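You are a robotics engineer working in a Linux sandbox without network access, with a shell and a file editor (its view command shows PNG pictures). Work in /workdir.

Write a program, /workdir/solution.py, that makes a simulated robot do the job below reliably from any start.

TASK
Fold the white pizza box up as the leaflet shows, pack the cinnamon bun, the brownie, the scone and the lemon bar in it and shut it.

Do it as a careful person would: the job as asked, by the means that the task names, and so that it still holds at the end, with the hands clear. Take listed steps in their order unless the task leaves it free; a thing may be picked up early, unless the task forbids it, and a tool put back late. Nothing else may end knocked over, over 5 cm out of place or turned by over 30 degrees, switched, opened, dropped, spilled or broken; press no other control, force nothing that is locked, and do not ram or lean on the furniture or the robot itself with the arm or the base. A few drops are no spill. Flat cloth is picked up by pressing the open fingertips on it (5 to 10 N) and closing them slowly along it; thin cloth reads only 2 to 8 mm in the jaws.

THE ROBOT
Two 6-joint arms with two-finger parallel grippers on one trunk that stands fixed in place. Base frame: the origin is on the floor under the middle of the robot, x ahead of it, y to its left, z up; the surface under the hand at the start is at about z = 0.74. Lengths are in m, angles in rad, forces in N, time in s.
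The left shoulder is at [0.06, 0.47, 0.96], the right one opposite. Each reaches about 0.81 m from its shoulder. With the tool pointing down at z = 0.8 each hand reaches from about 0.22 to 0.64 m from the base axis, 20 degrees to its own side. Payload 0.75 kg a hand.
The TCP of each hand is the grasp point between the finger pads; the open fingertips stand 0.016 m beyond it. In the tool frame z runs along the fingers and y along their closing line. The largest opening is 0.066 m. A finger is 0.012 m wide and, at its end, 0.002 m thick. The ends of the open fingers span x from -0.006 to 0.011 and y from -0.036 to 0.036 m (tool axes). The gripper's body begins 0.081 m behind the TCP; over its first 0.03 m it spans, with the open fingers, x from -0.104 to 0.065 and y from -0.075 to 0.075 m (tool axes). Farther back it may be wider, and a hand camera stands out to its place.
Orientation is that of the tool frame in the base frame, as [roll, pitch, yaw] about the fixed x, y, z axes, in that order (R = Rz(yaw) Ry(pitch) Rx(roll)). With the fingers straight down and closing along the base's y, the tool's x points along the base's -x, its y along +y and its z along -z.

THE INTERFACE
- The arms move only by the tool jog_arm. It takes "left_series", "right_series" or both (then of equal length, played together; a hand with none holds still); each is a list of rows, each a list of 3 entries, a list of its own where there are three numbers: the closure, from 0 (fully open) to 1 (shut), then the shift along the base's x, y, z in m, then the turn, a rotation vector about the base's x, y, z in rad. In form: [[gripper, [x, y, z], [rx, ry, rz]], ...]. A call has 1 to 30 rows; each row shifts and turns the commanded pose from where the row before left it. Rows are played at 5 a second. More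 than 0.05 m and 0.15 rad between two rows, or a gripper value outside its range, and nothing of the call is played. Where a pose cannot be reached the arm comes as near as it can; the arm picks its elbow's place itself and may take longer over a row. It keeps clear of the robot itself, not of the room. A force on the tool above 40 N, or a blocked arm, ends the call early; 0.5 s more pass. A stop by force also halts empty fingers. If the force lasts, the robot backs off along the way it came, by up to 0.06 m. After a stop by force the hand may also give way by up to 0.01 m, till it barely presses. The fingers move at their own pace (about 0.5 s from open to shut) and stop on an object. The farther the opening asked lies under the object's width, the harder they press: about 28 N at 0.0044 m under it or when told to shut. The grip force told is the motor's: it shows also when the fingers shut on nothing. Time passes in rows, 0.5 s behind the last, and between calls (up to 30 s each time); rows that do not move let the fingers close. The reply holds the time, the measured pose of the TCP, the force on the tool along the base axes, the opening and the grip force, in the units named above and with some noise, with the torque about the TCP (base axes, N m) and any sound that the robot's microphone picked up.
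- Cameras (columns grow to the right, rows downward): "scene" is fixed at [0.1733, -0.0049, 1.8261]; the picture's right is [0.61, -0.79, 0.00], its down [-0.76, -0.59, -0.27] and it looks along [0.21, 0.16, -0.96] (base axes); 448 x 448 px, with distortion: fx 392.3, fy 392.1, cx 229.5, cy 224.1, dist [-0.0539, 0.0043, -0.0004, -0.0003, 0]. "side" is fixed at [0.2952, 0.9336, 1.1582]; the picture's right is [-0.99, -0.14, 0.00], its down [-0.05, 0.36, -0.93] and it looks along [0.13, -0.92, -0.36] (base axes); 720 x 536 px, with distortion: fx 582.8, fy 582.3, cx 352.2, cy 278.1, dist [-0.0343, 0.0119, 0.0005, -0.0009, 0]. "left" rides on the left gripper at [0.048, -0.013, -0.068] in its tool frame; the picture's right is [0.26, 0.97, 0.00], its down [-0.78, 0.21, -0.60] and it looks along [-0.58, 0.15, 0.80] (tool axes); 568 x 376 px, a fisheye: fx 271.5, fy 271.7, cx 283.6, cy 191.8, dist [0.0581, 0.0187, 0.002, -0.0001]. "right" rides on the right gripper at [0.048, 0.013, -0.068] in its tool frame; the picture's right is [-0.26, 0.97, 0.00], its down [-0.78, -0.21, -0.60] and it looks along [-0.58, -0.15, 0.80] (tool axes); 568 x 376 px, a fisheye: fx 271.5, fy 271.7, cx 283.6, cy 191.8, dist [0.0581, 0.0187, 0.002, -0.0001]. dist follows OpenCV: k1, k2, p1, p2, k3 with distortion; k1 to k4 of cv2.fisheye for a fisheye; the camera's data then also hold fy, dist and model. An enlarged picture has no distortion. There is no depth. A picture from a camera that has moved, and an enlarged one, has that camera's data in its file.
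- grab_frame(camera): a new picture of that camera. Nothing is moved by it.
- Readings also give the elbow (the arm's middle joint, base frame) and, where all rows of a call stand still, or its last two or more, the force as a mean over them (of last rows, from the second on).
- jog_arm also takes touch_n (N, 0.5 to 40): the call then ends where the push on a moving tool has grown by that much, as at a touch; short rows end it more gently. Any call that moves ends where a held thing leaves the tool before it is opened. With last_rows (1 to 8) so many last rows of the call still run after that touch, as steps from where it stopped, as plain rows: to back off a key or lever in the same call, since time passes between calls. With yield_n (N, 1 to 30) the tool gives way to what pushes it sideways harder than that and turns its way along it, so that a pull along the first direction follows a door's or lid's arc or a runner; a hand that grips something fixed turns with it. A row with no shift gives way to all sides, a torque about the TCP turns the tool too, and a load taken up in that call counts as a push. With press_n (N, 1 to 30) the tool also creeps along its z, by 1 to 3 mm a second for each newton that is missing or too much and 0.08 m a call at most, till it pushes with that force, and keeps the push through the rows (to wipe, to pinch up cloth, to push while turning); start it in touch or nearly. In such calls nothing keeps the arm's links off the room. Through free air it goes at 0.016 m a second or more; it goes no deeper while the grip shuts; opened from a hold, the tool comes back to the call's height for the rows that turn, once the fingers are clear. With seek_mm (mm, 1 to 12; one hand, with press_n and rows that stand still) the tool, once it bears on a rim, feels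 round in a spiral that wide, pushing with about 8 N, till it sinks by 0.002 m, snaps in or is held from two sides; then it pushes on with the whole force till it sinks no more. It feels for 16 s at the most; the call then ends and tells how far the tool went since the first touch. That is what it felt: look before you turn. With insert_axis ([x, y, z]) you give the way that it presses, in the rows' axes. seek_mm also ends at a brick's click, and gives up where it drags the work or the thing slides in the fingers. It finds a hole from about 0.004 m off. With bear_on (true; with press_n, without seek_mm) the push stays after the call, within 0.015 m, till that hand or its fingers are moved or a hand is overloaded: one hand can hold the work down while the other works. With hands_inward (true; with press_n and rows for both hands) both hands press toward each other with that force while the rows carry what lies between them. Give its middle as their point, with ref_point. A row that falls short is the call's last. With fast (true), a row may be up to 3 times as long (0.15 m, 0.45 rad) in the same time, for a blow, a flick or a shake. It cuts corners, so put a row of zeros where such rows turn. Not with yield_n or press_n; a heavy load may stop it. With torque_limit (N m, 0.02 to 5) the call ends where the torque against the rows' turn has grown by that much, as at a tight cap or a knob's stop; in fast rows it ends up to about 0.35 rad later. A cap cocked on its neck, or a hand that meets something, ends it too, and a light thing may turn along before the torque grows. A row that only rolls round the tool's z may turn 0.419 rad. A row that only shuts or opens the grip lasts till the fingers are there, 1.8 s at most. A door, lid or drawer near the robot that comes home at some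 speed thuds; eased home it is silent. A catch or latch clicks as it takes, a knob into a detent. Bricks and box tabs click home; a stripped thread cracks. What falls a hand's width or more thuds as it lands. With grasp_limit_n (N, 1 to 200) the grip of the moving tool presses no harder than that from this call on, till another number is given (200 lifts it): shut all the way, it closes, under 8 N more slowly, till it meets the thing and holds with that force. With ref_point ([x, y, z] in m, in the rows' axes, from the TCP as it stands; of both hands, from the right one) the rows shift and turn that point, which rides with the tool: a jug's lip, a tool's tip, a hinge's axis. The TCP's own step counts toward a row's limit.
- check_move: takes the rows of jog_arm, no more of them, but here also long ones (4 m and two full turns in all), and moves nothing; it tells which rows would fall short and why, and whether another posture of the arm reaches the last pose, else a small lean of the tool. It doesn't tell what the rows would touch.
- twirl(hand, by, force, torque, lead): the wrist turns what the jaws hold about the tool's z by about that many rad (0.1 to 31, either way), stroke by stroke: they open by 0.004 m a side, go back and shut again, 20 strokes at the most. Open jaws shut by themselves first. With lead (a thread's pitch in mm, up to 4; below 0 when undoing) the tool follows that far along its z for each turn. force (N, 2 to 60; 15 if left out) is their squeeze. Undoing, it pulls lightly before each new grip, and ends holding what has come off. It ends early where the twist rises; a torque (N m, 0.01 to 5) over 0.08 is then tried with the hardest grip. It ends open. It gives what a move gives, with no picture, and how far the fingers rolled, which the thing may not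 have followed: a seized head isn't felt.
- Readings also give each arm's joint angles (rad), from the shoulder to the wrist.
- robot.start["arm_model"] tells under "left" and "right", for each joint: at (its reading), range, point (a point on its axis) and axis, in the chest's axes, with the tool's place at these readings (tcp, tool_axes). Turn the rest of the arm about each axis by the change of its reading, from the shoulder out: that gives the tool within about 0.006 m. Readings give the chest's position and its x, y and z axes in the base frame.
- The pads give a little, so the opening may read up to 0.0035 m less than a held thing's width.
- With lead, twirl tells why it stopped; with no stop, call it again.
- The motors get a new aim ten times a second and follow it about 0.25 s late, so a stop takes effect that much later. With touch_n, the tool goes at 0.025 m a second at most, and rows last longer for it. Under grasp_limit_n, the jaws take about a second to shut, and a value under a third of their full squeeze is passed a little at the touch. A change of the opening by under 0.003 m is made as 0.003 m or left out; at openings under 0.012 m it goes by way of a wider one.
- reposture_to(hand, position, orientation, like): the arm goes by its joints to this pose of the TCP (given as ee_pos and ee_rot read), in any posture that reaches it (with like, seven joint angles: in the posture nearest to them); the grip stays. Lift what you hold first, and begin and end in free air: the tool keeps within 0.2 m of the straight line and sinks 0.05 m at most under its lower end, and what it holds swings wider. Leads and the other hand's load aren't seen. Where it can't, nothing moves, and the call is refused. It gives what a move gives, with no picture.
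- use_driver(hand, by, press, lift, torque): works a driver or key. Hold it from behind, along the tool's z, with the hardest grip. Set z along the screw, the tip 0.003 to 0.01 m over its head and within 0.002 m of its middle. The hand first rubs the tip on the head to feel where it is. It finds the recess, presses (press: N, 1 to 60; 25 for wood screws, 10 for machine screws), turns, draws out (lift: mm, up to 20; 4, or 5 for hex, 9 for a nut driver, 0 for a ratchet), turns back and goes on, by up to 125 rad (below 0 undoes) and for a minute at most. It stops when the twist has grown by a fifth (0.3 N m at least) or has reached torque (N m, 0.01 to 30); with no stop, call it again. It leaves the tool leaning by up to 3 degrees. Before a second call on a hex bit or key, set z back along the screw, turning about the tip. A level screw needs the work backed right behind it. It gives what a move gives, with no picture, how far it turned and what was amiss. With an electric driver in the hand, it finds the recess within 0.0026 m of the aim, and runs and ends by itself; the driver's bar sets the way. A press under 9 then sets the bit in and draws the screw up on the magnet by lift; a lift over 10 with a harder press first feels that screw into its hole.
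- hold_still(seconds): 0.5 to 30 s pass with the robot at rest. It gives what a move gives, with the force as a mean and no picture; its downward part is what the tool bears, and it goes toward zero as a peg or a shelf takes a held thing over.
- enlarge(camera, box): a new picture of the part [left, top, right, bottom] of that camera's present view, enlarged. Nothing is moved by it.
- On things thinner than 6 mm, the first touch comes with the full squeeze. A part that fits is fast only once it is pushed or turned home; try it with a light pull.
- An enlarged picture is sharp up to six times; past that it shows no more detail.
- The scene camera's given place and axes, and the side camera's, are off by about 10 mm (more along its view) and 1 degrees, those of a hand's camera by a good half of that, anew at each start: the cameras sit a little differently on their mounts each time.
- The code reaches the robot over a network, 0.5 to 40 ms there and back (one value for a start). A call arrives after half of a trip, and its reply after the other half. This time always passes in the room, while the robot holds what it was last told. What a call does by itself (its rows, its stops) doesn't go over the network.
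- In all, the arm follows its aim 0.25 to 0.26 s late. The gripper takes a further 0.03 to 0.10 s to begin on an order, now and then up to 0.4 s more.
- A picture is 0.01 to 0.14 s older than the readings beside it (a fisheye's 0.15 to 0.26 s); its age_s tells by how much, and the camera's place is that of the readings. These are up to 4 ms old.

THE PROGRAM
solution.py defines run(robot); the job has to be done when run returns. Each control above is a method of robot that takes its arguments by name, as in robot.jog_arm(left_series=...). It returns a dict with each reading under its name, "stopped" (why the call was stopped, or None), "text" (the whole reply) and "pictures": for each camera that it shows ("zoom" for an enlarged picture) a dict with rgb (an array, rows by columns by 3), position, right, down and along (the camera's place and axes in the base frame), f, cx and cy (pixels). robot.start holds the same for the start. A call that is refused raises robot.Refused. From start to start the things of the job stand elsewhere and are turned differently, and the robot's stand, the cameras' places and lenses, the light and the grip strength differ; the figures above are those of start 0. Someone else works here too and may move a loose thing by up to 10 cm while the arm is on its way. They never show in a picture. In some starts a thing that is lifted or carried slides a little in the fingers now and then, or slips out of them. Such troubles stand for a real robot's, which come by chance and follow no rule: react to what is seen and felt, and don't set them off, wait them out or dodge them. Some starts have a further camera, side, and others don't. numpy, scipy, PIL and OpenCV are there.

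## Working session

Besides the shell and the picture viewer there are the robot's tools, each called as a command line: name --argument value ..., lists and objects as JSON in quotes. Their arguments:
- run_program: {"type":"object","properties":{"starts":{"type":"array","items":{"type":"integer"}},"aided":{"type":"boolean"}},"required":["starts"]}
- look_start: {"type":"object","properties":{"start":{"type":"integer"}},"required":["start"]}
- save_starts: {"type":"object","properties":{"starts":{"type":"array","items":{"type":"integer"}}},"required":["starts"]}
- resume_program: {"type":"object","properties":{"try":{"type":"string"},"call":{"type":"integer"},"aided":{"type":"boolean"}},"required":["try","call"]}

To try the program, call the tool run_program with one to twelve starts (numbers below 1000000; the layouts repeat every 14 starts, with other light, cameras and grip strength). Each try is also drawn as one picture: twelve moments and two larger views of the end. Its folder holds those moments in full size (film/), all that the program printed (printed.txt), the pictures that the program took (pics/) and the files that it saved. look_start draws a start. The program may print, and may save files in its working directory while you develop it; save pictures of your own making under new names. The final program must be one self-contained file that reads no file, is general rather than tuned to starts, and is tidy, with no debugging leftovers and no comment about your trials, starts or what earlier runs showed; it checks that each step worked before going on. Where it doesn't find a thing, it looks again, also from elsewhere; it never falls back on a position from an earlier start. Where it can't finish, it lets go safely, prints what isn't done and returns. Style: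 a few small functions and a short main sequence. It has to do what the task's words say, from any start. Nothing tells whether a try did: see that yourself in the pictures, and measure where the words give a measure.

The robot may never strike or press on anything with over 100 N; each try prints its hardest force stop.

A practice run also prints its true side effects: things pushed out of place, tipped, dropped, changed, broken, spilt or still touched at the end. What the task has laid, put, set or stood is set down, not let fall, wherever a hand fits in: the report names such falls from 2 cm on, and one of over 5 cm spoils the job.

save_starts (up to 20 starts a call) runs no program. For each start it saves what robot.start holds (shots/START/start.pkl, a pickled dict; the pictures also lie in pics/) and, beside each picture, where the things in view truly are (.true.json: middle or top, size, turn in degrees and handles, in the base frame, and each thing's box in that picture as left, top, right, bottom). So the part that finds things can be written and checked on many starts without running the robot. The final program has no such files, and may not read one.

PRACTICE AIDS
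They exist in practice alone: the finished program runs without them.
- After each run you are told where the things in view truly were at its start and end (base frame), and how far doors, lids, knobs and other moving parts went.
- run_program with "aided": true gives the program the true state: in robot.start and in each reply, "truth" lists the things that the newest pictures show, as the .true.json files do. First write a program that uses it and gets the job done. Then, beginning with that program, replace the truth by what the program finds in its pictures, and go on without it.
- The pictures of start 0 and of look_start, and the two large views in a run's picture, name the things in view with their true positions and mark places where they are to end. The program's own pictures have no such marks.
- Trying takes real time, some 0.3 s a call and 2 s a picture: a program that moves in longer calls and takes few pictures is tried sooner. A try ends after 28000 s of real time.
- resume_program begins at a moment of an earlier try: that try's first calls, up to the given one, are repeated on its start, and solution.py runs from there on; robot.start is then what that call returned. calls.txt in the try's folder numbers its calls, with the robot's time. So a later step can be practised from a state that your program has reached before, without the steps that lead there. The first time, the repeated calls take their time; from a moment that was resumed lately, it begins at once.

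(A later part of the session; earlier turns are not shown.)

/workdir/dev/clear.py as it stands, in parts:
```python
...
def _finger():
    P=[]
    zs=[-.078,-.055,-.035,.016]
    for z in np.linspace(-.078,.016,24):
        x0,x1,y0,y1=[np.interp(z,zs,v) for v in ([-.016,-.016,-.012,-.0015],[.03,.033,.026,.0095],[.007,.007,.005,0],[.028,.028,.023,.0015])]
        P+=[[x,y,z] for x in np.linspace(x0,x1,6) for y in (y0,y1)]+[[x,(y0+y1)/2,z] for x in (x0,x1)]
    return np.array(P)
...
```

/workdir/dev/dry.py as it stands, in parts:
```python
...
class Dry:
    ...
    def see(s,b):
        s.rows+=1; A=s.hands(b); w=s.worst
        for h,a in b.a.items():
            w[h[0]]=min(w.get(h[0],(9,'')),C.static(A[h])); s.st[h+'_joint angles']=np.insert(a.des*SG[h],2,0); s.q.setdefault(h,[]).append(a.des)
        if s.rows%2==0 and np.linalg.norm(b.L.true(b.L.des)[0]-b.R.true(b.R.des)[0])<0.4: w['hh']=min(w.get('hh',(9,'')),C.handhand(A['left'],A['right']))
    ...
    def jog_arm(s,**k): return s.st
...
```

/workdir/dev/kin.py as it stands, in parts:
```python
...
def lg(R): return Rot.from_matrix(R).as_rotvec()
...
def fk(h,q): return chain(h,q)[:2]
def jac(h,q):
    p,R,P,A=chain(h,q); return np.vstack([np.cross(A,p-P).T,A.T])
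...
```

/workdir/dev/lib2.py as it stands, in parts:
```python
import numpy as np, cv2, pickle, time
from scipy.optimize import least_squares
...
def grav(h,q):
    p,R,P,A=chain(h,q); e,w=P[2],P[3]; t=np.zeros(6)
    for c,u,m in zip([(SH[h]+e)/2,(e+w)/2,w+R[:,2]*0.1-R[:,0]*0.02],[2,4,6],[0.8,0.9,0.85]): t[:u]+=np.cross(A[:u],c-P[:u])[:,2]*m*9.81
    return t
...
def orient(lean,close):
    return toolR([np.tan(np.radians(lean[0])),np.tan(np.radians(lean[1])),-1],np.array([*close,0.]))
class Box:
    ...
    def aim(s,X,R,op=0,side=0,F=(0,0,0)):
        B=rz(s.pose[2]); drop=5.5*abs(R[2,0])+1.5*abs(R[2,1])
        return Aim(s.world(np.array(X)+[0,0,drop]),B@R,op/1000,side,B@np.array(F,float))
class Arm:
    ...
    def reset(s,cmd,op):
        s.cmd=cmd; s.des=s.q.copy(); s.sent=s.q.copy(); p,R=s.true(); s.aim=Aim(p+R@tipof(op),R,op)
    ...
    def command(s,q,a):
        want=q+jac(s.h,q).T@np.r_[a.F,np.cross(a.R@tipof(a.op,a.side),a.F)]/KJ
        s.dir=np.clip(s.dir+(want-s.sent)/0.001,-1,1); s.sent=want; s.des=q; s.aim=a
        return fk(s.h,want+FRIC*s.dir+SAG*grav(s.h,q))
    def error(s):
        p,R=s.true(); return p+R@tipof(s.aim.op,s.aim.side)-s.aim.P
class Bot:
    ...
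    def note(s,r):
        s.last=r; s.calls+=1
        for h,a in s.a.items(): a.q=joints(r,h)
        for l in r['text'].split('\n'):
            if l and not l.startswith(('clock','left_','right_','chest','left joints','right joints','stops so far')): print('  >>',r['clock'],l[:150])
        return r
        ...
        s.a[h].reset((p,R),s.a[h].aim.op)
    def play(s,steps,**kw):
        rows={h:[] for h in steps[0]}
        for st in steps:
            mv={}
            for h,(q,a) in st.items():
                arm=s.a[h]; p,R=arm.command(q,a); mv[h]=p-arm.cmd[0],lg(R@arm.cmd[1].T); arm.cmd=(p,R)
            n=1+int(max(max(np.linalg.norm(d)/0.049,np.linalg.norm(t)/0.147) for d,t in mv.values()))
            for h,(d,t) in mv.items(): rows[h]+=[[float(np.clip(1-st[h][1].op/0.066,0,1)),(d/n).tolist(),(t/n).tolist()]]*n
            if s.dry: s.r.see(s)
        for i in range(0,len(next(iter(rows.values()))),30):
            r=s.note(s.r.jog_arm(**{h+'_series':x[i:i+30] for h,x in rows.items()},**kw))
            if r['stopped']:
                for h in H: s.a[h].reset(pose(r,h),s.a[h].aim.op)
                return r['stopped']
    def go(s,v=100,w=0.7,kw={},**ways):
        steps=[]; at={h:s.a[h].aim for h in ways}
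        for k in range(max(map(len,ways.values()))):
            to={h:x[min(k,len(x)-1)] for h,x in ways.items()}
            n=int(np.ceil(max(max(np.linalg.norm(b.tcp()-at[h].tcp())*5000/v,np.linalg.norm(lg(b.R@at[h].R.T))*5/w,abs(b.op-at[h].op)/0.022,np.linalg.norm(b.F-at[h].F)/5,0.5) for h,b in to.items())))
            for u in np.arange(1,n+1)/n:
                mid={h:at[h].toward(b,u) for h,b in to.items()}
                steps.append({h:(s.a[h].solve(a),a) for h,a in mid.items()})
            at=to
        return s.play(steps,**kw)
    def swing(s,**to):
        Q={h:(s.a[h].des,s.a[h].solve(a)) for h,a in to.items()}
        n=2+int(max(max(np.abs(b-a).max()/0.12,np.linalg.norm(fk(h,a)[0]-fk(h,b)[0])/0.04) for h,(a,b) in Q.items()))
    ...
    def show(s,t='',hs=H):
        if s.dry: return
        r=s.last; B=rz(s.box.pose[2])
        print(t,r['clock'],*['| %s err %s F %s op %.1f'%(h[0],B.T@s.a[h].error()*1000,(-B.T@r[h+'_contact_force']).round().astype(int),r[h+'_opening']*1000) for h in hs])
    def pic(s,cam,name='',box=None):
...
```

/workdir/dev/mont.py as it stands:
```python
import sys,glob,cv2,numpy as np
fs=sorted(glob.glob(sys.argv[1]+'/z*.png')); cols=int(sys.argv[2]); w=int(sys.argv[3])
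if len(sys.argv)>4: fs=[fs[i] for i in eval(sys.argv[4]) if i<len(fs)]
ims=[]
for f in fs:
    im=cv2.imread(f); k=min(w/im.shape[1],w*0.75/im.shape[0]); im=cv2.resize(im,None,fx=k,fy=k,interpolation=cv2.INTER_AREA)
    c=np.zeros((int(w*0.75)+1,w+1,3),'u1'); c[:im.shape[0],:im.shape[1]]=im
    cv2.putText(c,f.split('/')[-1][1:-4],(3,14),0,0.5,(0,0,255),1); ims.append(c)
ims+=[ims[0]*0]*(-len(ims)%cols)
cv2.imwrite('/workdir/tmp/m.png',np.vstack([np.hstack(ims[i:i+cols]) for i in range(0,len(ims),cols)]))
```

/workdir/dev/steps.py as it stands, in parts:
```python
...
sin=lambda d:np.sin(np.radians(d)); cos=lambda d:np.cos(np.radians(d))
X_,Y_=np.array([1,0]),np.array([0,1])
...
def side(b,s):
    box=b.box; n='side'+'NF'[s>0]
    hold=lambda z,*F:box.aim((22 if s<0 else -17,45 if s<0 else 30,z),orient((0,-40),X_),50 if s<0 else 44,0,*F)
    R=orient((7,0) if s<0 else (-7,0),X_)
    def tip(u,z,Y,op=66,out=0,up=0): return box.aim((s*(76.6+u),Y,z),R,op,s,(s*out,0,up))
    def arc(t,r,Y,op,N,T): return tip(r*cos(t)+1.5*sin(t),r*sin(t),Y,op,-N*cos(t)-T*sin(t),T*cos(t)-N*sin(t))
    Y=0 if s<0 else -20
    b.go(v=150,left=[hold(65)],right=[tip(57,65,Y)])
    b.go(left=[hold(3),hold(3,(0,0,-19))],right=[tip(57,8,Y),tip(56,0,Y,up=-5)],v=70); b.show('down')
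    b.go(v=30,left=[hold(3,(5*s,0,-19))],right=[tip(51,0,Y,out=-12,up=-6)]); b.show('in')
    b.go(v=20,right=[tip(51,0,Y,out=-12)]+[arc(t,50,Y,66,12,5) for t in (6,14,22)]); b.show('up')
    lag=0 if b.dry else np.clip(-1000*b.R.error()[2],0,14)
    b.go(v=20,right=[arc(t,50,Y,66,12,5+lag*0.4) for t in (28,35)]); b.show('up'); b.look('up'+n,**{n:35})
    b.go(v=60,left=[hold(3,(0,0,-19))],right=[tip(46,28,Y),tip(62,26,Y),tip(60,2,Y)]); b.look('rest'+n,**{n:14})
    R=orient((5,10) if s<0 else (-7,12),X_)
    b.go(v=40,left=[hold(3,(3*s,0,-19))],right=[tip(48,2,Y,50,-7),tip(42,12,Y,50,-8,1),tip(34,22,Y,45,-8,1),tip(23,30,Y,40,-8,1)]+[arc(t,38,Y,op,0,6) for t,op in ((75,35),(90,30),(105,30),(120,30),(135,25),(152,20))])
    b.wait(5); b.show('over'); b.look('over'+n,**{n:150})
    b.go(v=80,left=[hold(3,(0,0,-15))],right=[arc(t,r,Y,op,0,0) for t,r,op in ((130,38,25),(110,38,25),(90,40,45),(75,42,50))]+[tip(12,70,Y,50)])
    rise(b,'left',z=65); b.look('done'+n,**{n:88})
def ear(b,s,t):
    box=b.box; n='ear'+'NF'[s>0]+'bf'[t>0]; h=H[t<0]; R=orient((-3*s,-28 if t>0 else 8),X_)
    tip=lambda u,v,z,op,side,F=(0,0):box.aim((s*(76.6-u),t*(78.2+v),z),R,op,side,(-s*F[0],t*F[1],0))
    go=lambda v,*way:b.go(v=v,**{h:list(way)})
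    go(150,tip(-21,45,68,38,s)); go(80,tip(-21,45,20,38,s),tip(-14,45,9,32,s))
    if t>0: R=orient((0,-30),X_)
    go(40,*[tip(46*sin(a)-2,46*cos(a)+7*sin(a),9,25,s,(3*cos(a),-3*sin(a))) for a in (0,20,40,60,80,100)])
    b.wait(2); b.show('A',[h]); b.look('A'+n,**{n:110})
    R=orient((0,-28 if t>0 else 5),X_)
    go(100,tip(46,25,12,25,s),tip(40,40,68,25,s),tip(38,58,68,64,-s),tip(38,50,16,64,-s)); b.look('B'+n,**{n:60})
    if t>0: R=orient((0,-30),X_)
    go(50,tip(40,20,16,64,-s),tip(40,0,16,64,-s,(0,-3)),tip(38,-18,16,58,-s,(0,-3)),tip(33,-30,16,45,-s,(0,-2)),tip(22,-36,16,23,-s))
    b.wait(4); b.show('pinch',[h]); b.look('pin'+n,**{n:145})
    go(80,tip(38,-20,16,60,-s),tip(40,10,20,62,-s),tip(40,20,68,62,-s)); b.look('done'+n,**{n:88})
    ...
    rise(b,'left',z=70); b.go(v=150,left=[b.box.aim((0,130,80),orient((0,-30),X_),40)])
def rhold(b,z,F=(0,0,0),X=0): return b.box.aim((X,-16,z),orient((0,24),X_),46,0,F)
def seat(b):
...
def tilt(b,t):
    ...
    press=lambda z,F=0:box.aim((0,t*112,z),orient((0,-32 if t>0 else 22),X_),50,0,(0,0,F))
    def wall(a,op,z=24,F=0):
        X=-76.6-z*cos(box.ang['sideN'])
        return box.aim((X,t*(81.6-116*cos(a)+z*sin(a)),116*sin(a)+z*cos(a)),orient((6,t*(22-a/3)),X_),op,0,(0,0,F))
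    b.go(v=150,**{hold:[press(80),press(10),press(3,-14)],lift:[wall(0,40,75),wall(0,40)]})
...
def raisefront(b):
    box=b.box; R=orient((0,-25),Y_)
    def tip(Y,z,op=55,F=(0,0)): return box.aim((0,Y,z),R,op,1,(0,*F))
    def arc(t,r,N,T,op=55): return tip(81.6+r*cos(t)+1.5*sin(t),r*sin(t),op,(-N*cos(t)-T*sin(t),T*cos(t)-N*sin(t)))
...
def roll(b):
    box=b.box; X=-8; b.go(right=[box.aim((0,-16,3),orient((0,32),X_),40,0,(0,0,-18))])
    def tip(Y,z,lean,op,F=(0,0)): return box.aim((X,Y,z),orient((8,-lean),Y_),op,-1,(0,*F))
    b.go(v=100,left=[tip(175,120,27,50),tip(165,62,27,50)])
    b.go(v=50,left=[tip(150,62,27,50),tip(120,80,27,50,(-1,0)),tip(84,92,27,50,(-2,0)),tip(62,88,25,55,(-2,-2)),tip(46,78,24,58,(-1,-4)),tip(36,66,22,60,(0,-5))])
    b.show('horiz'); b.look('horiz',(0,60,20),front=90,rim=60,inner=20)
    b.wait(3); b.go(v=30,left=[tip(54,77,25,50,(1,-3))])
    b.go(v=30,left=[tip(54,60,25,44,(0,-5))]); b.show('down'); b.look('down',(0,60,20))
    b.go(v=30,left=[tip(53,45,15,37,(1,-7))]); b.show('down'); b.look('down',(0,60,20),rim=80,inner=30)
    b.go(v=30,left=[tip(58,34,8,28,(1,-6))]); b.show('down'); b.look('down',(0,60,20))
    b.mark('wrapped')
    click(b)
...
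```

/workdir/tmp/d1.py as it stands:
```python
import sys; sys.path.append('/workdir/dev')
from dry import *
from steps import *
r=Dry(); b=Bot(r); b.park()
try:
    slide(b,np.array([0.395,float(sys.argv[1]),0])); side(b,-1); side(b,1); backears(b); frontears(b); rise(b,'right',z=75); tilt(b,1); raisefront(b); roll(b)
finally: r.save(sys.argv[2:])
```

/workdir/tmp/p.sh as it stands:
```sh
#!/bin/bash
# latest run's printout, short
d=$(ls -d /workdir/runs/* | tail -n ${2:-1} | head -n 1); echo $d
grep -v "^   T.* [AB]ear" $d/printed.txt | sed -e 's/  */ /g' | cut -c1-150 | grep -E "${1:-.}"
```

View /workdir/tmp/m.png

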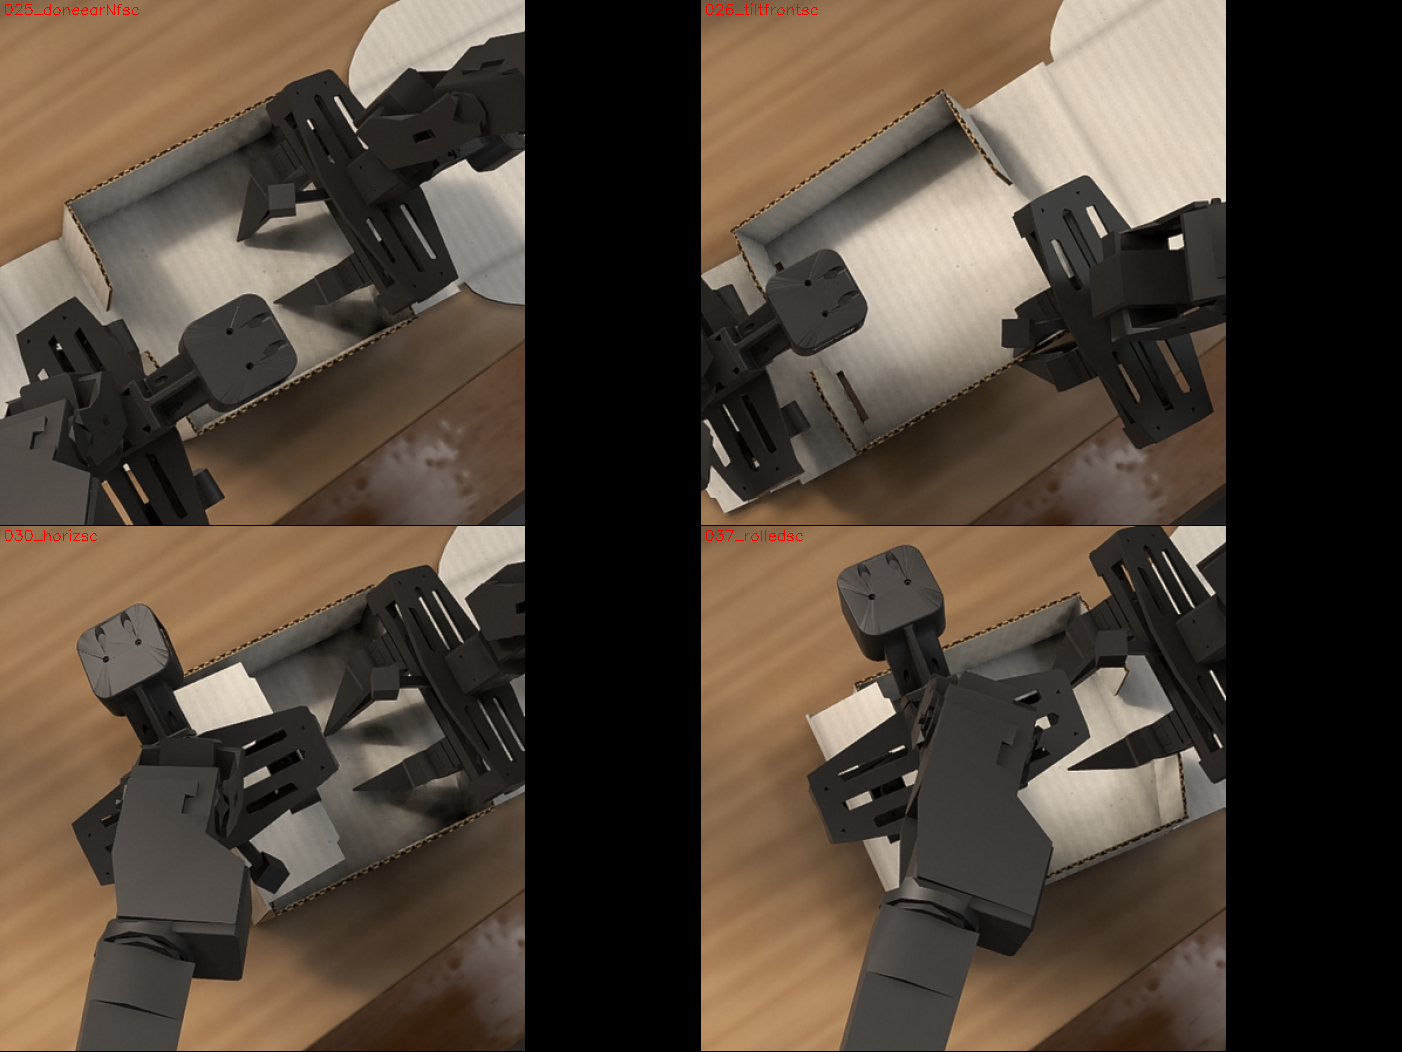

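```bash
cd /workdir; python3 - <<'E'
s=open('dev/clear.py').read()
s=s.replace("[-.016,-.016,-.012,-.0015]","[-.036,-.030,-.022,-.0025]")
open('dev/clear.py','w').write(s)
s=open('dev/lib2.py').read()
old=s[s.index("    def play(s,steps"):s.index("    def go(s,v=100")]
new='''    def play(s,steps,**kw):
        poses={h:[] for h in steps[0]}
        for st in steps:
            for h,(q,a) in st.items(): poses[h].append((*s.a[h].command(q,a),a.op))
            if s.dry: s.r.see(s)
        while True:
            rows={h:[] for h in poses}; at={h:s.a[h].cmd for h in poses}; index=[]
            for k in range(len(next(iter(poses.values())))):
                mv={h:(P[k][0]-at[h][0],lg(P[k][1]@at[h][1].T)) for h,P in poses.items()}
                n=1+int(max(max(np.linalg.norm(d)/0.049,np.linalg.norm(t)/0.147) for d,t in mv.values()))
                if len(index)+n>30: break
                index+=[k]*n; at={h:P[k][:2] for h,P in poses.items()}
                for h,(d,t) in mv.items(): rows[h]+=[[float(np.clip(1-poses[h][k][2]/0.066,0,1)),(d/n).tolist(),(t/n).tolist()]]*n
            for h in poses: s.a[h].cmd=at[h]
            r=s.note(s.r.jog_arm(**{h+'_series':x for h,x in rows.items()},**kw))
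            poses_left=index[-1]+1
            if r['stopped']:
                if 'left the tool' not in r['stopped']:
                    for h,a in s.a.items(): a.reset(a.guess(r),a.aim.op)
                    return r['stopped']
                poses_left=index[int(re.search(r'stopped in row (\\d+)',r['text'])[1])-1]
                for h,a in s.a.items():
                    poses.setdefault(h,[(*a.cmd,a.aim.op)]*len(next(iter(poses.values())))); a.cmd=a.guess(r)
            poses={h:P[poses_left:] for h,P in poses.items()}
            if not next(iter(poses.values())): return None
'''
s=s.replace(old,new).replace("import numpy as np, cv2, pickle, time","import numpy as np, cv2, pickle, time, re")
s=s.replace("    def error(s):","""    def guess(s,r):
        return fk(s.h,s.q+SAG*grav(s.h,s.q)-jac(s.h,s.q).T@np.r_[r[s.h+'_contact_force'],r[s.h+'_torque']]/KJ)
    def error(s):""")
s=s.replace("""'| %s err %s F %s op %.1f'%(h[0],B.T@s.a[h].error()*1000,(-B.T@r[h+'_contact_force']).round().astype(int),r[h+'_opening']*1000)""","""'| %s err %s F %s op %.1f g %s'%(h[0],B.T@s.a[h].error()*1000,(-B.T@r[h+'_contact_force']).round().astype(int),r[h+'_opening']*1000,((s.a[h].guess(r)[0]-s.a[h].cmd[0])*1000).round().astype(int))""")
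open('dev/lib2.py','w').write(s)
s=open('dev/steps.py').read()
s=s.replace("(135,25),(152,20))])","(135,25),(152 if s<0 else 158,20))])")
s=s.replace("go(150,tip(-21,45,68,38,s)); go(80,tip(-21,45,20,38,s),tip(-14,45,9,32,s))","go(150,tip(-32,45,68,50,s)); go(80,tip(-32,45,20,50,s),tip(-22,45,9,38,s))")
s=s.replace("def rhold(b,z,F=(0,0,0),X=0): return b.box.aim((X,-16,z),orient((0,24),X_),46,0,F)","def rhold(b,z,F=(0,0,0),X=0): return b.box.aim((X,-16,z),orient((0,15),X_),46,0,F)")
s=s.replace("box=b.box; X=-8; b.go(right=[box.aim((0,-16,3),orient((0,32),X_),40,0,(0,0,-18))])","box=b.box; X=8")
s=s.replace("""    b.go(v=30,left=[tip(58,34,8,28,(1,-6))]); b.show('down')""","""    b.go(v=80,right=[rhold(b,3),rhold(b,60),box.aim((0,-90,100),orient((0,20),X_),46)])
    b.go(v=30,left=[tip(58,34,8,28,(1,-6))]); b.show('down')""")
s=s.replace("""    box=b.box; X=-8
    def tip(Y,z,lean,op,F=(0,0)): return box.aim((X,Y,z),orient((8,-lean),Y_),op,-1,(0,*F))
    b.go(v=30,left=[tip(59,14""","""    box=b.box; X=8
    def tip(Y,z,lean,op,F=(0,0)): return box.aim((X,Y,z),orient((8,-lean),Y_),op,-1,(0,*F))
    b.go(v=30,left=[tip(59,14""")
s=s.replace("def wall(a,op,z=24,F=0):","def wall(a,op,z=26,F=0):").replace("orient((6,t*(22-a/3)),X_),op,0,(0,0,F))","orient((6,t*(12-a/3)),X_),op,0,(0,0,F))").replace("t*(81.6-116*cos(a)+z*sin(a)),116*sin(a)+z*cos(a))","t*(81.6-106*cos(a)+z*sin(a)),106*sin(a)+z*cos(a))")
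open('dev/steps.py','w').write(s)
E
python3 tmp/d1.py -0.155 | sed -e 's/l el.*| l:/l:/' | cut -c1-170 | tail -n +10
```

```text
AearFb    54s 25:fish/table 23:d405/f- | l:0:f+/floor,0:f-/floor r:0:f+/earFb,6:f+/back,6:f+/floor,7:f-/back,8:f-/floor
BearFb    56s 25:fish/table | l:0:f+/floor,0:f-/floor r:
pinearFb  63s 25:fish/table | l:0:f+/floor,0:f-/floor r:0:f+/sideF,0:f-/earFb,8:f+/earFb
doneearFb  64s 25:fish/table | l:0:f+/floor,0:f-/floor r:
AearNb    71s 25:fish/table | l:0:f+/floor,0:f-/floor r:0:f-/earNb,6:f-/back,6:f-/floor,7:f+/back,8:f+/floor
BearNb    73s 25:fish/table | l:0:f+/floor,0:f-/floor r:
pinearNb  79s 25:fish/table | l:0:f+/floor,0:f-/floor r:0:f+/earNb,0:f-/sideN,8:f-/earNb
doneearNb  81s 25:fish/table | l:0:f+/floor,0:f-/floor r:
shift     87s 25:fish/table 22:f+/fish | l: r:0:f+/floor,0:f-/floor
AearFf    94s 22:f+/fish | l:6:f+/floor,6:f+/front,6:f-/floor,6:f-/front,7:f+/earFf r:0:f+/floor,0:f-/floor
BearFf    97s  | l: r:0:f+/floor,0:f-/floor
pinearFf 103s 24:f-/fish | l:0:f+/sideF,0:f-/earFf,3:f+/earFf r:0:f+/floor,0:f-/floor
doneearFf 104s  | l: r:0:f+/floor,0:f-/floor
AearNf   111s  | l:6:f+/floor,6:f+/front,6:f-/floor,6:f-/front,7:f-/earNf r:0:f+/floor,0:f-/floor
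BearNf   113s  | l: r:0:f+/floor,0:f-/floor
pinearNf 119s  | l:0:f+/earNf,0:f-/sideN,3:f-/earNf r:0:f+/floor,0:f-/floor
doneearNf 121s  | l: r:0:f+/floor,0:f-/floor
tiltfront 128s  | l:0:f+/front,0:f+/inner,0:f-/front,0:f-/inner,1:f+/rim,1:f-/rim,5:fish/inner r:
restfront 132s  | l: r:
90front  143s 6:f-/fish | l:0:f+/inner r:0:f+/floor,0:f-/floor
51front  146s 16:f-/fish | l: r:0:f+/floor,0:f-/floor
horiz    150s 11:f-/fish | l:2:f-/inner r:0:f+/floor,0:f-/floor
down     154s 23:f-/fish | l:0:f-/inner r:0:f+/floor,0:f-/floor
down     155s 21:f-/fish | l:0:f-/inner,6:f+/front,8:f+/earFf r:0:f+/floor,0:f-/floor
down     158s 1:rail/fish | l:0:f-/inner,3:f+/front,6:f+/earFf r:
pinch    160s  | l:0:f+/earFf,0:f+/front,0:f+/inner,0:f+/rim,0:f-/inner,4:f-/rim,6:f-/earFf,6:f-/front,7:f+/earNf r:
light    162s  | l:0:f+/earFf,0:f+/front,0:f+/rim,0:f-/inner,0:f-/rim,2:f+/inner,2:f-/earFf,2:f-/front,7:f+/earNf r:
dn       163s  | l:0:f+/earFf,0:f+/front,0:f-/inner,1:f+/floor,1:f+/rim,1:f-/floor,1:f-/rim,2:f+/inner,2:f-/earFf,2:f-/front,3:f+/earNf,6:f-/earNf r:
rolled   165s  | l: r:
```

```bash
cd /workdir; python3 - <<'E'
s=open('dev/steps.py').read()
s=s.replace("b.go(v=80,right=[rhold(b,3),rhold(b,60),box.aim((0,-90,100),orient((0,20),X_),46)])","b.go(v=80,right=[rhold(b,3)]+[box.aim((0,Y,z),orient((0,a),X_),46) for Y,z,a in ((-18,25,27),(-30,62,30),(-90,100,20))])")
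s=s.replace("box=b.box; X=8","box=b.box; X=-20")
s=s.replace("return box.aim((0,Y,z),R,op,1,(0,*F))","return box.aim((-20,Y,z),R,op,1,(0,*F))")
open('dev/steps.py','w').write(s)
E
python3 tmp/d1.py -0.155 | sed -e 's/l el.*| l:/l:/' | cut -c1-100 | tail -n 10
```

```text
90front  143s 12:f-/fish | l:0:f+/inner r:0:f+/floor,0:f-/floor
51front  146s 21:f-/fish | l: r:0:f+/floor,0:f-/floor
horiz    150s 13:f-/fish | l:2:f-/inner r:0:f+/floor,0:f-/floor
down     154s 25:f-/fish | l:0:f-/inner r:0:f+/floor,0:f-/floor
down     155s 22:f-/fish | l:0:f-/inner,6:f+/front,7:f+/earNf r:0:f+/floor,0:f-/floor
down     158s 22:f-/fish | l:0:f-/inner,3:f+/front,4:f+/earNf r:
pinch    160s  | l:0:f+/earNf,0:f+/front,0:f+/inner,0:f+/rim,0:f-/inner,4:f-/earNf,4:f-/rim,6:f-/fro
light    162s  | l:0:f+/earNf,0:f+/front,0:f+/rim,0:f-/earNf,0:f-/inner,0:f-/rim,2:f+/inner,2:f-/fro
dn       163s  | l:0:f+/earNf,0:f+/front,0:f-/inner,1:f+/floor,1:f+/rim,1:f-/earNf,1:f-/floor,1:f-/r
rolled   165s  | l: r:
```

resume_program --try "038_start1" --call 7 --aided true

```text
start 1: the program ran to its end; ended at 309 s after 167 calls; force stops 0; side effects: bun box front is still touched; bun box inner is still touched; picture: runs/041_start1/film.png
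truly, at the start (base frame, m): white pizza box middle [0.39, 0.006, 0.741], turned 180.0 degrees; cinnamon bun middle [0.442, 0.301, 0.762], turned 17.0 degrees; white pizza box inside top [0.39, 0.004, 0.743], turned 180.0 degrees; brownie middle [0.356, 0.277, 0.761], turned 23.0 degrees; scone middle [0.328, 0.365, 0.763], turned 37.0 degrees; lemon bar middle [0.414, 0.39, 0.76], turned 102.0 degrees; white pizza box right side middle [0.287, 0.006, 0.741], turned to -0.0 degrees (shut 90.0, open 0.0); white pizza box right back ear middle [0.287, -0.101, 0.741], turned to 0.0 degrees (shut 90.0, open 0.0); white pizza box right front ear middle [0.288, 0.114, 0.741], turned to -0.0 degrees (shut 90.0, open 0.0); white pizza box back wall middle [0.389, -0.101, 0.741], turned to -0.0 degrees (shut 90.0, open 0.0); white pizza box front wall middle [0.39, 0.113, 0.741], turned to -0.0 degrees (shut 90.0, open 0.0); white pizza box wall top middle [0.39, 0.142, 0.741], turned to -0.0 degrees (shut 90.0, open 0.0); white pizza box right lid wing middle [0.298, -0.206, 0.741], turned to 0.0 degrees (shut 90.0, open 0.0); white pizza box left side middle [0.492, 0.006, 0.741], turned to -0.0 degrees (shut 90.0, open 0.0); white pizza box inner wall middle [0.39, 0.171, 0.741], turned to 0.0 degrees (shut 90.0, open 0.0); white pizza box lid middle [0.389, -0.203, 0.741], turned to 0.0 degrees (shut 90.0, open 0.0)
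truly, at the end (base frame, m): white pizza box middle [0.413, -0.056, 0.741], turned 170.0 degrees; cinnamon bun middle [0.442, 0.301, 0.762], turned 17.0 degrees; white pizza box inside top [0.413, -0.058, 0.743], turned 170.0 degrees; brownie middle [0.356, 0.277, 0.761], turned 23.0 degrees; scone middle [0.328, 0.365, 0.763], turned 37.0 degrees; lemon bar middle [0.414, 0.39, 0.76], turned 102.0 degrees; white pizza box inner wall middle [0.426, 0.018, 0.768], turned to 98.6 degrees (shut 90.0, open 0.0); white pizza box front wall middle [0.427, 0.024, 0.767], turned to 90.0 degrees (shut 90.0, open 0.0); white pizza box right front ear middle [0.379, 0.029, 0.768], turned to 89.6 degrees (shut 90.0, open 0.0); white pizza box wall top middle [0.426, 0.021, 0.793], turned to 81.9 degrees (shut 90.0, open 0.0); white pizza box left front ear middle [0.473, 0.013, 0.768], turned to 89.6 degrees (shut 90.0, open 0.0); white pizza box right side middle [0.337, -0.043, 0.767], turned to 88.9 degrees (shut 90.0, open 0.0); white pizza box left side middle [0.489, -0.069, 0.767], turned to 88.9 degrees (shut 90.0, open 0.0); white pizza box right back ear middle [0.352, -0.126, 0.768], turned to 87.7 degrees (shut 90.0, open 0.0); white pizza box left back ear middle [0.448, -0.142, 0.768], turned to 88.2 degrees (shut 90.0, open 0.0); white pizza box back wall middle [0.396, -0.161, 0.75], turned to 18.5 degrees (shut 90.0, open 0.0)
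truly, parts that move: white pizza box right side turns from 90 (shut) to 0 (open) degrees: -0 at the start, -0 to 149.6 on the way, 88.9 at the end; white pizza box right back ear turns from 90 (shut) to 0 (open) degrees: 0 at the start, -39.5 to 152.3 on the way, 87.7 at the end; white pizza box right front ear turns from 90 (shut) to 0 (open) degrees: -0 at the start, -39.6 to 153.4 on the way, 89.6 at the end; white pizza box back wall turns from 90 (shut) to 0 (open) degrees: -0 at the start, -2.1 to 18.5 on the way, 18.5 at the end; white pizza box front wall turns from 90 (shut) to 0 (open) degrees: -0 at the start, -0 to 91.2 on the way, 90 at the end; white pizza box wall top turns from 90 (shut) to 0 (open) degrees: -0 at the start, -0 to 96.8 on the way, 81.9 at the end; white pizza box right lid wing turns from 90 (shut) to 0 (open) degrees: 0 at the start, 0 to 0 on the way, 0 at the end; white pizza box left side turns from 90 (shut) to 0 (open) degrees: -0 at the start, -0 to 146.8 on the way, 88.9 at the end
8.7 -76.6  -9.8] earFb=87 earFf=89 earNb=87 earNf=89 front=89 inner=98 rim=81 sideF=88 sideN=88 
MARK rolled call 134
under 238.0 | l err [ 5.  14.7 -1.1] F [-4 -3 -3] op 8.3 g [-10   0  -6] | r err [  4.7 -11.3   2.7] F [-4  9  2] op 0.0 g [-3 -1  1]
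   T38 under [407.3 -59.3 -10.3] earFf=89 earNf=89 front=89 inner=98 rim=81 sideF=88 sideN=88 tilt 7
up 246.4 | l err [ 3.1  4.8 -0.5] F [ 4 -5 -6] op 8.3 g [ 4 -2  9] | r err [ 0.7 -1.2  1.1] F [4 5 1] op 0.0 g [ 5 -2 11]
   T39 lidup [413.1 -55.2  -9.6] earFf=89 earNf=89 flap=1 front=90 inner=98 lid=9 rim=81 sideF=88 sideN=88 
   T40 lidrest [413.  -55.1  -9.7] earFb=88 earFf=89 earNb=87 earNf=89 flap=1 front=90 inner=98 rim=81 sideF=88 sideN=88 
MARK lid call 146
   T41 atwingF [411.8 -55.3 -10.7] earFf=89 earNf=89 flap=1 front=90 inner=98 rim=81 sideF=88 sideN=88 
grip 258.5 | l err [ 3.5  4.5 -0.5] F [ 2 -5 -6] op 8.3 g [-2 -6  8] | r err [-1.6  1.8  1.5] F [-7 -3  1] op 42.4 g [-7  5 -4]
twist 264.1 | l err [ 3.5  4.5 -0.5] F [ 1 -3 -7] op 8.3 g [ 0 -1  3] | r err [ 0.6 -1.4  2.6] F [-2 -3  1] op 0.0 g [ 1 -4 -1]
   T42 twwingF [411.7 -55.9 -10.7] earFf=89 earNf=89 flap=1 front=90 inner=98 rim=81 sideF=88 sideN=88 
   T43 donewingF [412.9 -55.8  -9.8] earFf=89 earNb=87 earNf=89 flap=1 front=90 inner=98 rim=81 sideF=88 sideN=88 
MARK wingF call 155
   T44 atwingN [412.6 -56.2 -10. ] earFf=89 earNf=89 flap=1 front=90 inner=98 rim=81 sideF=88 sideN=88 
grip 283.4 | l err [ 3.7  4.2 -1.1] F [ 2 -3 -6] op 8.3 g [ 2 -1  5] | r err [0.5 1.3 1.5] F [ 1  1 -2] op 30.4 g [ 1 -1  2]
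twist 288.8 | l err [ 3.   3.4 -1.1] F [ 1 -3 -7] op 8.3 g [0 0 2] | r err [0.3 1.3 2.9] F [2 2 0] op 0.0 g [0 2 7]
   T45 twwingN [412.6 -56.2 -10. ] earFf=89 earNf=89 flap=1 front=90 inner=98 rim=81 sideF=88 sideN=88 
   T46 donewingN [412.9 -56.1  -9.8] earFf=89 earNb=87 earNf=89 flap=1 front=90 inner=98 rim=81 sideF=88 sideN=88 
MARK wingN call 165
   T47 atflap [411.8 -56.3 -10.7] earFf=89 earNf=89 flap=1 front=90 inner=98 rim=81 sideF=88 sideN=88 
grip 299.1 | l err [ 2.9  3.4 -1.1] F [ 1 -2 -7] op 8.3 g [1 2 1] | r err [ 0.2 -0.6  2.4] F [-5 -2  1] op 42.9 g [-3  1 -2]
flap 306.3 | l err [ 2.9  3.4 -1.1] F [ 0 -3 -6] op 8.3 g [-2 -3  4] | r err [ 1.1 -0.4  2.2] F [ 2  3 -2] op 0.0 g [2 1 5]
   T48 flap [413.3 -56.2  -9.5] earFf=89 earNf=89 flap=1 front=90 inner=98 lid=-3 rim=81 sideN=88 
   T49 flaprest [413.1 -56.1  -9.6] back=18 earFb=88 earFf=89 earNb=87 earNf=89 front=90 inner=98 rim=81 sideF=88 sideN=88 
MARK flap call 174
```

```bash
cd /workdir; tmp/p.sh "T[0-9]+ (done|over|tilt|rest|51)|MARK|^in|^up" | head -n 32; tmp/p.sh . | sed -n '/MARK front/,$p'
```

```text
/workdir/runs/041_start1
in 19.5 | l err [-1. 1.4 -0.7] F [ -7 1 -23] op 49.9 g [-2 2 -2] | r err [ 2.2 -2.4 0.2] F [14 7 -9] op 66.0 g [0 7 7]
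up 21.7 | l err [-1.1 1.2 -0.5] F [ -7 0 -25] op 49.9 g [-5 2 -5] | r err [ 0.5 -3.3 -1. ] F [13 3 5] op 66.0 g [-4 0 -3]
up 23.1 | l err [-1.1 1.2 -0.5] F [ -6 1 -25] op 49.9 g [ 0 4 -4] | r err [ 1.6 -3.6 0.3] F [13 2 0] op 66.0 g [-2 -2 -4]
 T2 restsideN [ 399.8 -140.6 -0.9] sideN=12 
 T3 oversideN [ 401.3 -140.2 -0.6] earNb=-39 earNf=-39 sideN=149 
 T4 donesideN [ 401.7 -140.2 -0.5] earNb=-17 earNf=-17 sideN=86 
in 44.4 | l err [ 0.3 1.6 -0.4] F [ 3 2 -12] op 44.2 g [-6 -2 1] | r err [-1.4 -2. 1.7] F [-20 -4 -3] op 66.0 g [-6 -4 -5]
up 46.5 | l err [-0.6 2.1 -0.8] F [ 6 -1 -13] op 44.2 g [1 0 5] | r err [-5.1 -7.9 -6.2] F [-13 1 4] op 66.0 g [-1 -4 -5]
up 47.8 | l err [-0.6 2.1 -0.8] F [ 6 -1 -14] op 44.2 g [1 1 2] | r err [-4.6 -8.1 -5.3] F [-15 1 3] op 66.0 g [-3 -3 -5]
 T6 restsideF [ 393.1 -141. -3.8] earNb=-17 earNf=-17 sideF=6 sideN=86 
 T7 oversideF [ 386.8 -142.7 -6.8] earFb=-27 earFf=-27 earNb=-17 earNf=-17 sideF=146 sideN=86 
 T8 donesideF [ 384.7 -143.5 -7.8] earFb=-10 earFf=-10 earNb=-17 earNf=-17 sideF=84 sideN=86 
MARK sides call 35
 T12 doneearFb [ 385.1 -143.7 -7.6] earFb=88 earFf=-10 earNf=-17 sideF=83 sideN=86 
 T16 doneearNb [ 385. -143.9 -7.6] earFb=88 earFf=-10 earNb=87 earNf=-17 sideF=83 sideN=83 
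MARK backears call 63
 T21 doneearFf [395.4 -81.4 -7.1] earFb=88 earFf=87 earNb=87 earNf=-17 sideF=84 sideN=83 
MARK ear1 call 81
 T25 doneearNf [395.9 -81.4 -6.9] earFb=88 earFf=87 earNb=87 earNf=88 sideF=84 sideN=83 
MARK ear-1 call 93
 T26 tiltfront [398.8 -66.1 -6.5] back=-1 earFb=88 earFf=87 earNb=87 earNf=87 front=31 sideF=84 sideN=85 tilt 31
 T27 restfront [397.9 -72.2 -8.6] earFb=88 earFf=87 earNb=87 earNf=87 front=13 sideF=84 sideN=83 
 T29 51front [398.5 -72.2 -8.4] earFb=88 earFf=87 earNb=87 earNf=88 front=48 inner=1 rim=1 sideF=83 sideN=83 
MARK front call 109
MARK wrapped call 121
MARK rolled call 134
up 246.4 | l err [ 3.1 4.8 -0.5] F [ 4 -5 -6] op 8.3 g [ 4 -2 9] | r err [ 0.7 -1.2 1.1] F [4 5 1] op 0.0 g [ 5 -2 11]
MARK lid call 146
 T43 donewingF [412.9 -55.8 -9.8] earFf=89 earNb=87 earNf=89 flap=1 front=90 inner=98 rim=81 sideF=88 sideN=88 
MARK wingF call 155
 T46 donewingN [412.9 -56.1 -9.8] earFf=89 earNb=87 earNf=89 flap=1 front=90 inner=98 rim=81 sideF=88 sideN=88 
MARK front call 109
horiz 202.2 | l err [ 0. 5.4 -5.4] F [ 6 -7 -6] op 59.8 g [ 5 -1 8] | r err [-3.7 -5.1 -0.1] F [ 3 5 -28] op 46.3 g [-3 -2 0]
 T30 horiz [398.5 -72. -8.3] earFb=88 earFf=98 earNb=87 earNf=98 front=91 inner=19 rim=60 sideF=83 sideN=83 
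down 207.9 | l err [-0.4 2.9 -1.1] F [ 4 -3 -8] op 45.0 g [6 2 7] | r err [-3.4 -4.8 0. ] F [ 3 4 -27] op 46.3 g [-1 -2 2]
 T31 down [398.5 -72.1 -8.2] earFb=88 earFf=89 earNb=87 earNf=90 front=79 inner=19 rim=72 sideF=84 sideN=84 
down 208.9 | l err [-0. 1.7 0.5] F [ 5 -4 -10] op 37.7 g [ 3 -1 6] | r err [-3.4 -4.8 0. ] F [ 3 3 -27] op 46.3 g [-1 -3 1]
 T32 down [398.5 -72.1 -8.3] earFb=88 earFf=91 earNb=87 earNf=92 front=81 inner=29 rim=84 sideF=90 sideN=90 
down 213.6 | l err [-1.3 3.4 -5.7] F [ 4 -3 -4] op 28.1 g [ 5 -2 10] | r err [-1.5 -1.3 1.3] F [-4 -3 2] op 47.1 g [-5 1 -3]
 T33 down [399. -69.7 -8.5] earFb=87 earFf=89 earNb=87 earNf=89 front=88 inner=51 rim=95 sideF=89 sideN=89 
MARK wrapped call 121
pinch 218.4 | l err [1.4 1. 6. ] F [-3 4 1] op 8.3 g [-2 5 -3] | r err [-1.2 -2.6 0.7] F [-3 -3 3] op 47.1 g [-2 -1 -2]
 T34 pinch [399.9 -73.2 -9.2] earFb=87 earFf=89 earNb=87 earNf=89 front=89 inner=105 rim=74 sideF=88 sideN=88 
light 220.8 | l err [-0.9 -0.8 4.2] F [ 6 -6 -3] op 8.6 g [ 2 -6 12] | r err [-1. -2.5 1.5] F [-3 -3 2] op 47.1 g [-3 0 -2]
 T35 light [399.1 -74.3 -9.7] earFb=87 earFf=89 earNb=87 earNf=89 front=89 inner=105 rim=74 sideF=88 sideN=88 
 >> 222.5 heard: click, click
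dn 224.0 | l err [-2.6 1.3 -1.1] F [ 0 1 -20] op 9.1 g [ 0 4 -1] | r err [-1.9 -3.2 0.9] F [-2 -2 2] op 47.1 g [-2 0 -2]
 T36 dn [398.2 -73.1 -9.9] earFb=87 earFf=89 earNb=87 earNf=89 front=89 inner=99 rim=81 sideF=88 sideN=88 
 T37 rolled [398.7 -76.6 -9.8] earFb=87 earFf=89 earNb=87 earNf=89 front=89 inner=98 rim=81 sideF=88 sideN=88 
MARK rolled call 134
under 238.0 | l err [ 5. 14.7 -1.1] F [-4 -3 -3] op 8.3 g [-10 0 -6] | r err [ 4.7 -11.3 2.7] F [-4 9 2] op 0.0 g [-3 -1 1]
 T38 under [407.3 -59.3 -10.3] earFf=89 earNf=89 front=89 inner=98 rim=81 sideF=88 sideN=88 tilt 7
up 246.4 | l err [ 3.1 4.8 -0.5] F [ 4 -5 -6] op 8.3 g [ 4 -2 9] | r err [ 0.7 -1.2 1.1] F [4 5 1] op 0.0 g [ 5 -2 11]
 T39 lidup [413.1 -55.2 -9.6] earFf=89 earNf=89 flap=1 front=90 inner=98 lid=9 rim=81 sideF=88 sideN=88 
 T40 lidrest [413. -55.1 -9.7] earFb=88 earFf=89 earNb=87 earNf=89 flap=1 front=90 inner=98 rim=81 sideF=88 sideN=88 
MARK lid call 146
 T41 atwingF [411.8 -55.3 -10.7] earFf=89 earNf=89 flap=1 front=90 inner=98 rim=81 sideF=88 sideN=88 
grip 258.5 | l err [ 3.5 4.5 -0.5] F [ 2 -5 -6] op 8.3 g [-2 -6 8] | r err [-1.6 1.8 1.5] F [-7 -3 1] op 42.4 g [-7 5 -4]
twist 264.1 | l err [ 3.5 4.5 -0.5] F [ 1 -3 -7] op 8.3 g [ 0 -1 3] | r err [ 0.6 -1.4 2.6] F [-2 -3 1] op 0.0 g [ 1 -4 -1]
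 T42 twwingF [411.7 -55.9 -10.7] earFf=89 earNf=89 flap=1 front=90 inner=98 rim=81 sideF=88 sideN=88 
 T43 donewingF [412.9 -55.8 -9.8] earFf=89 earNb=87 earNf=89 flap=1 front=90 inner=98 rim=81 sideF=88 sideN=88 
MARK wingF call 155
 T44 atwingN [412.6 -56.2 -10. ] earFf=89 earNf=89 flap=1 front=90 inner=98 rim=81 sideF=88 sideN=88 
grip 283.4 | l err [ 3.7 4.2 -1.1] F [ 2 -3 -6] op 8.3 g [ 2 -1 5] | r err [0.5 1.3 1.5] F [ 1 1 -2] op 30.4 g [ 1 -1 2]
twist 288.8 | l err [ 3. 3.4 -1.1] F [ 1 -3 -7] op 8.3 g [0 0 2] | r err [0.3 1.3 2.9] F [2 2 0] op 0.0 g [0 2 7]
 T45 twwingN [412.6 -56.2 -10. ] earFf=89 earNf=89 flap=1 front=90 inner=98 rim=81 sideF=88 sideN=88 
 T46 donewingN [412.9 -56.1 -9.8] earFf=89 earNb=87 earNf=89 flap=1 front=90 inner=98 rim=81 sideF=88 sideN=88 
MARK wingN call 165
 T47 atflap [411.8 -56.3 -10.7] earFf=89 earNf=89 flap=1 front=90 inner=98 rim=81 sideF=88 sideN=88 
grip 299.1 | l err [ 2.9 3.4 -1.1] F [ 1 -2 -7] op 8.3 g [1 2 1] | r err [ 0.2 -0.6 2.4] F [-5 -2 1] op 42.9 g [-3 1 -2]
flap 306.3 | l err [ 2.9 3.4 -1.1] F [ 0 -3 -6] op 8.3 g [-2 -3 4] | r err [ 1.1 -0.4 2.2] F [ 2 3 -2] op 0.0 g [2 1 5]
 T48 flap [413.3 -56.2 -9.5] earFf=89 earNf=89 flap=1 front=90 inner=98 lid=-3 rim=81 sideN=88 
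 T49 flaprest [413.1 -56.1 -9.6] back=18 earFb=88 earFf=89 earNb=87 earNf=89 front=90 inner=98 rim=81 sideF=88 sideN=88 
MARK flap call 174
```

```bash
cd /workdir; python3 dev/mont.py runs/041_start1 3 520 "[37,38,39,40,43,46]"
```

```text
(no output)
```

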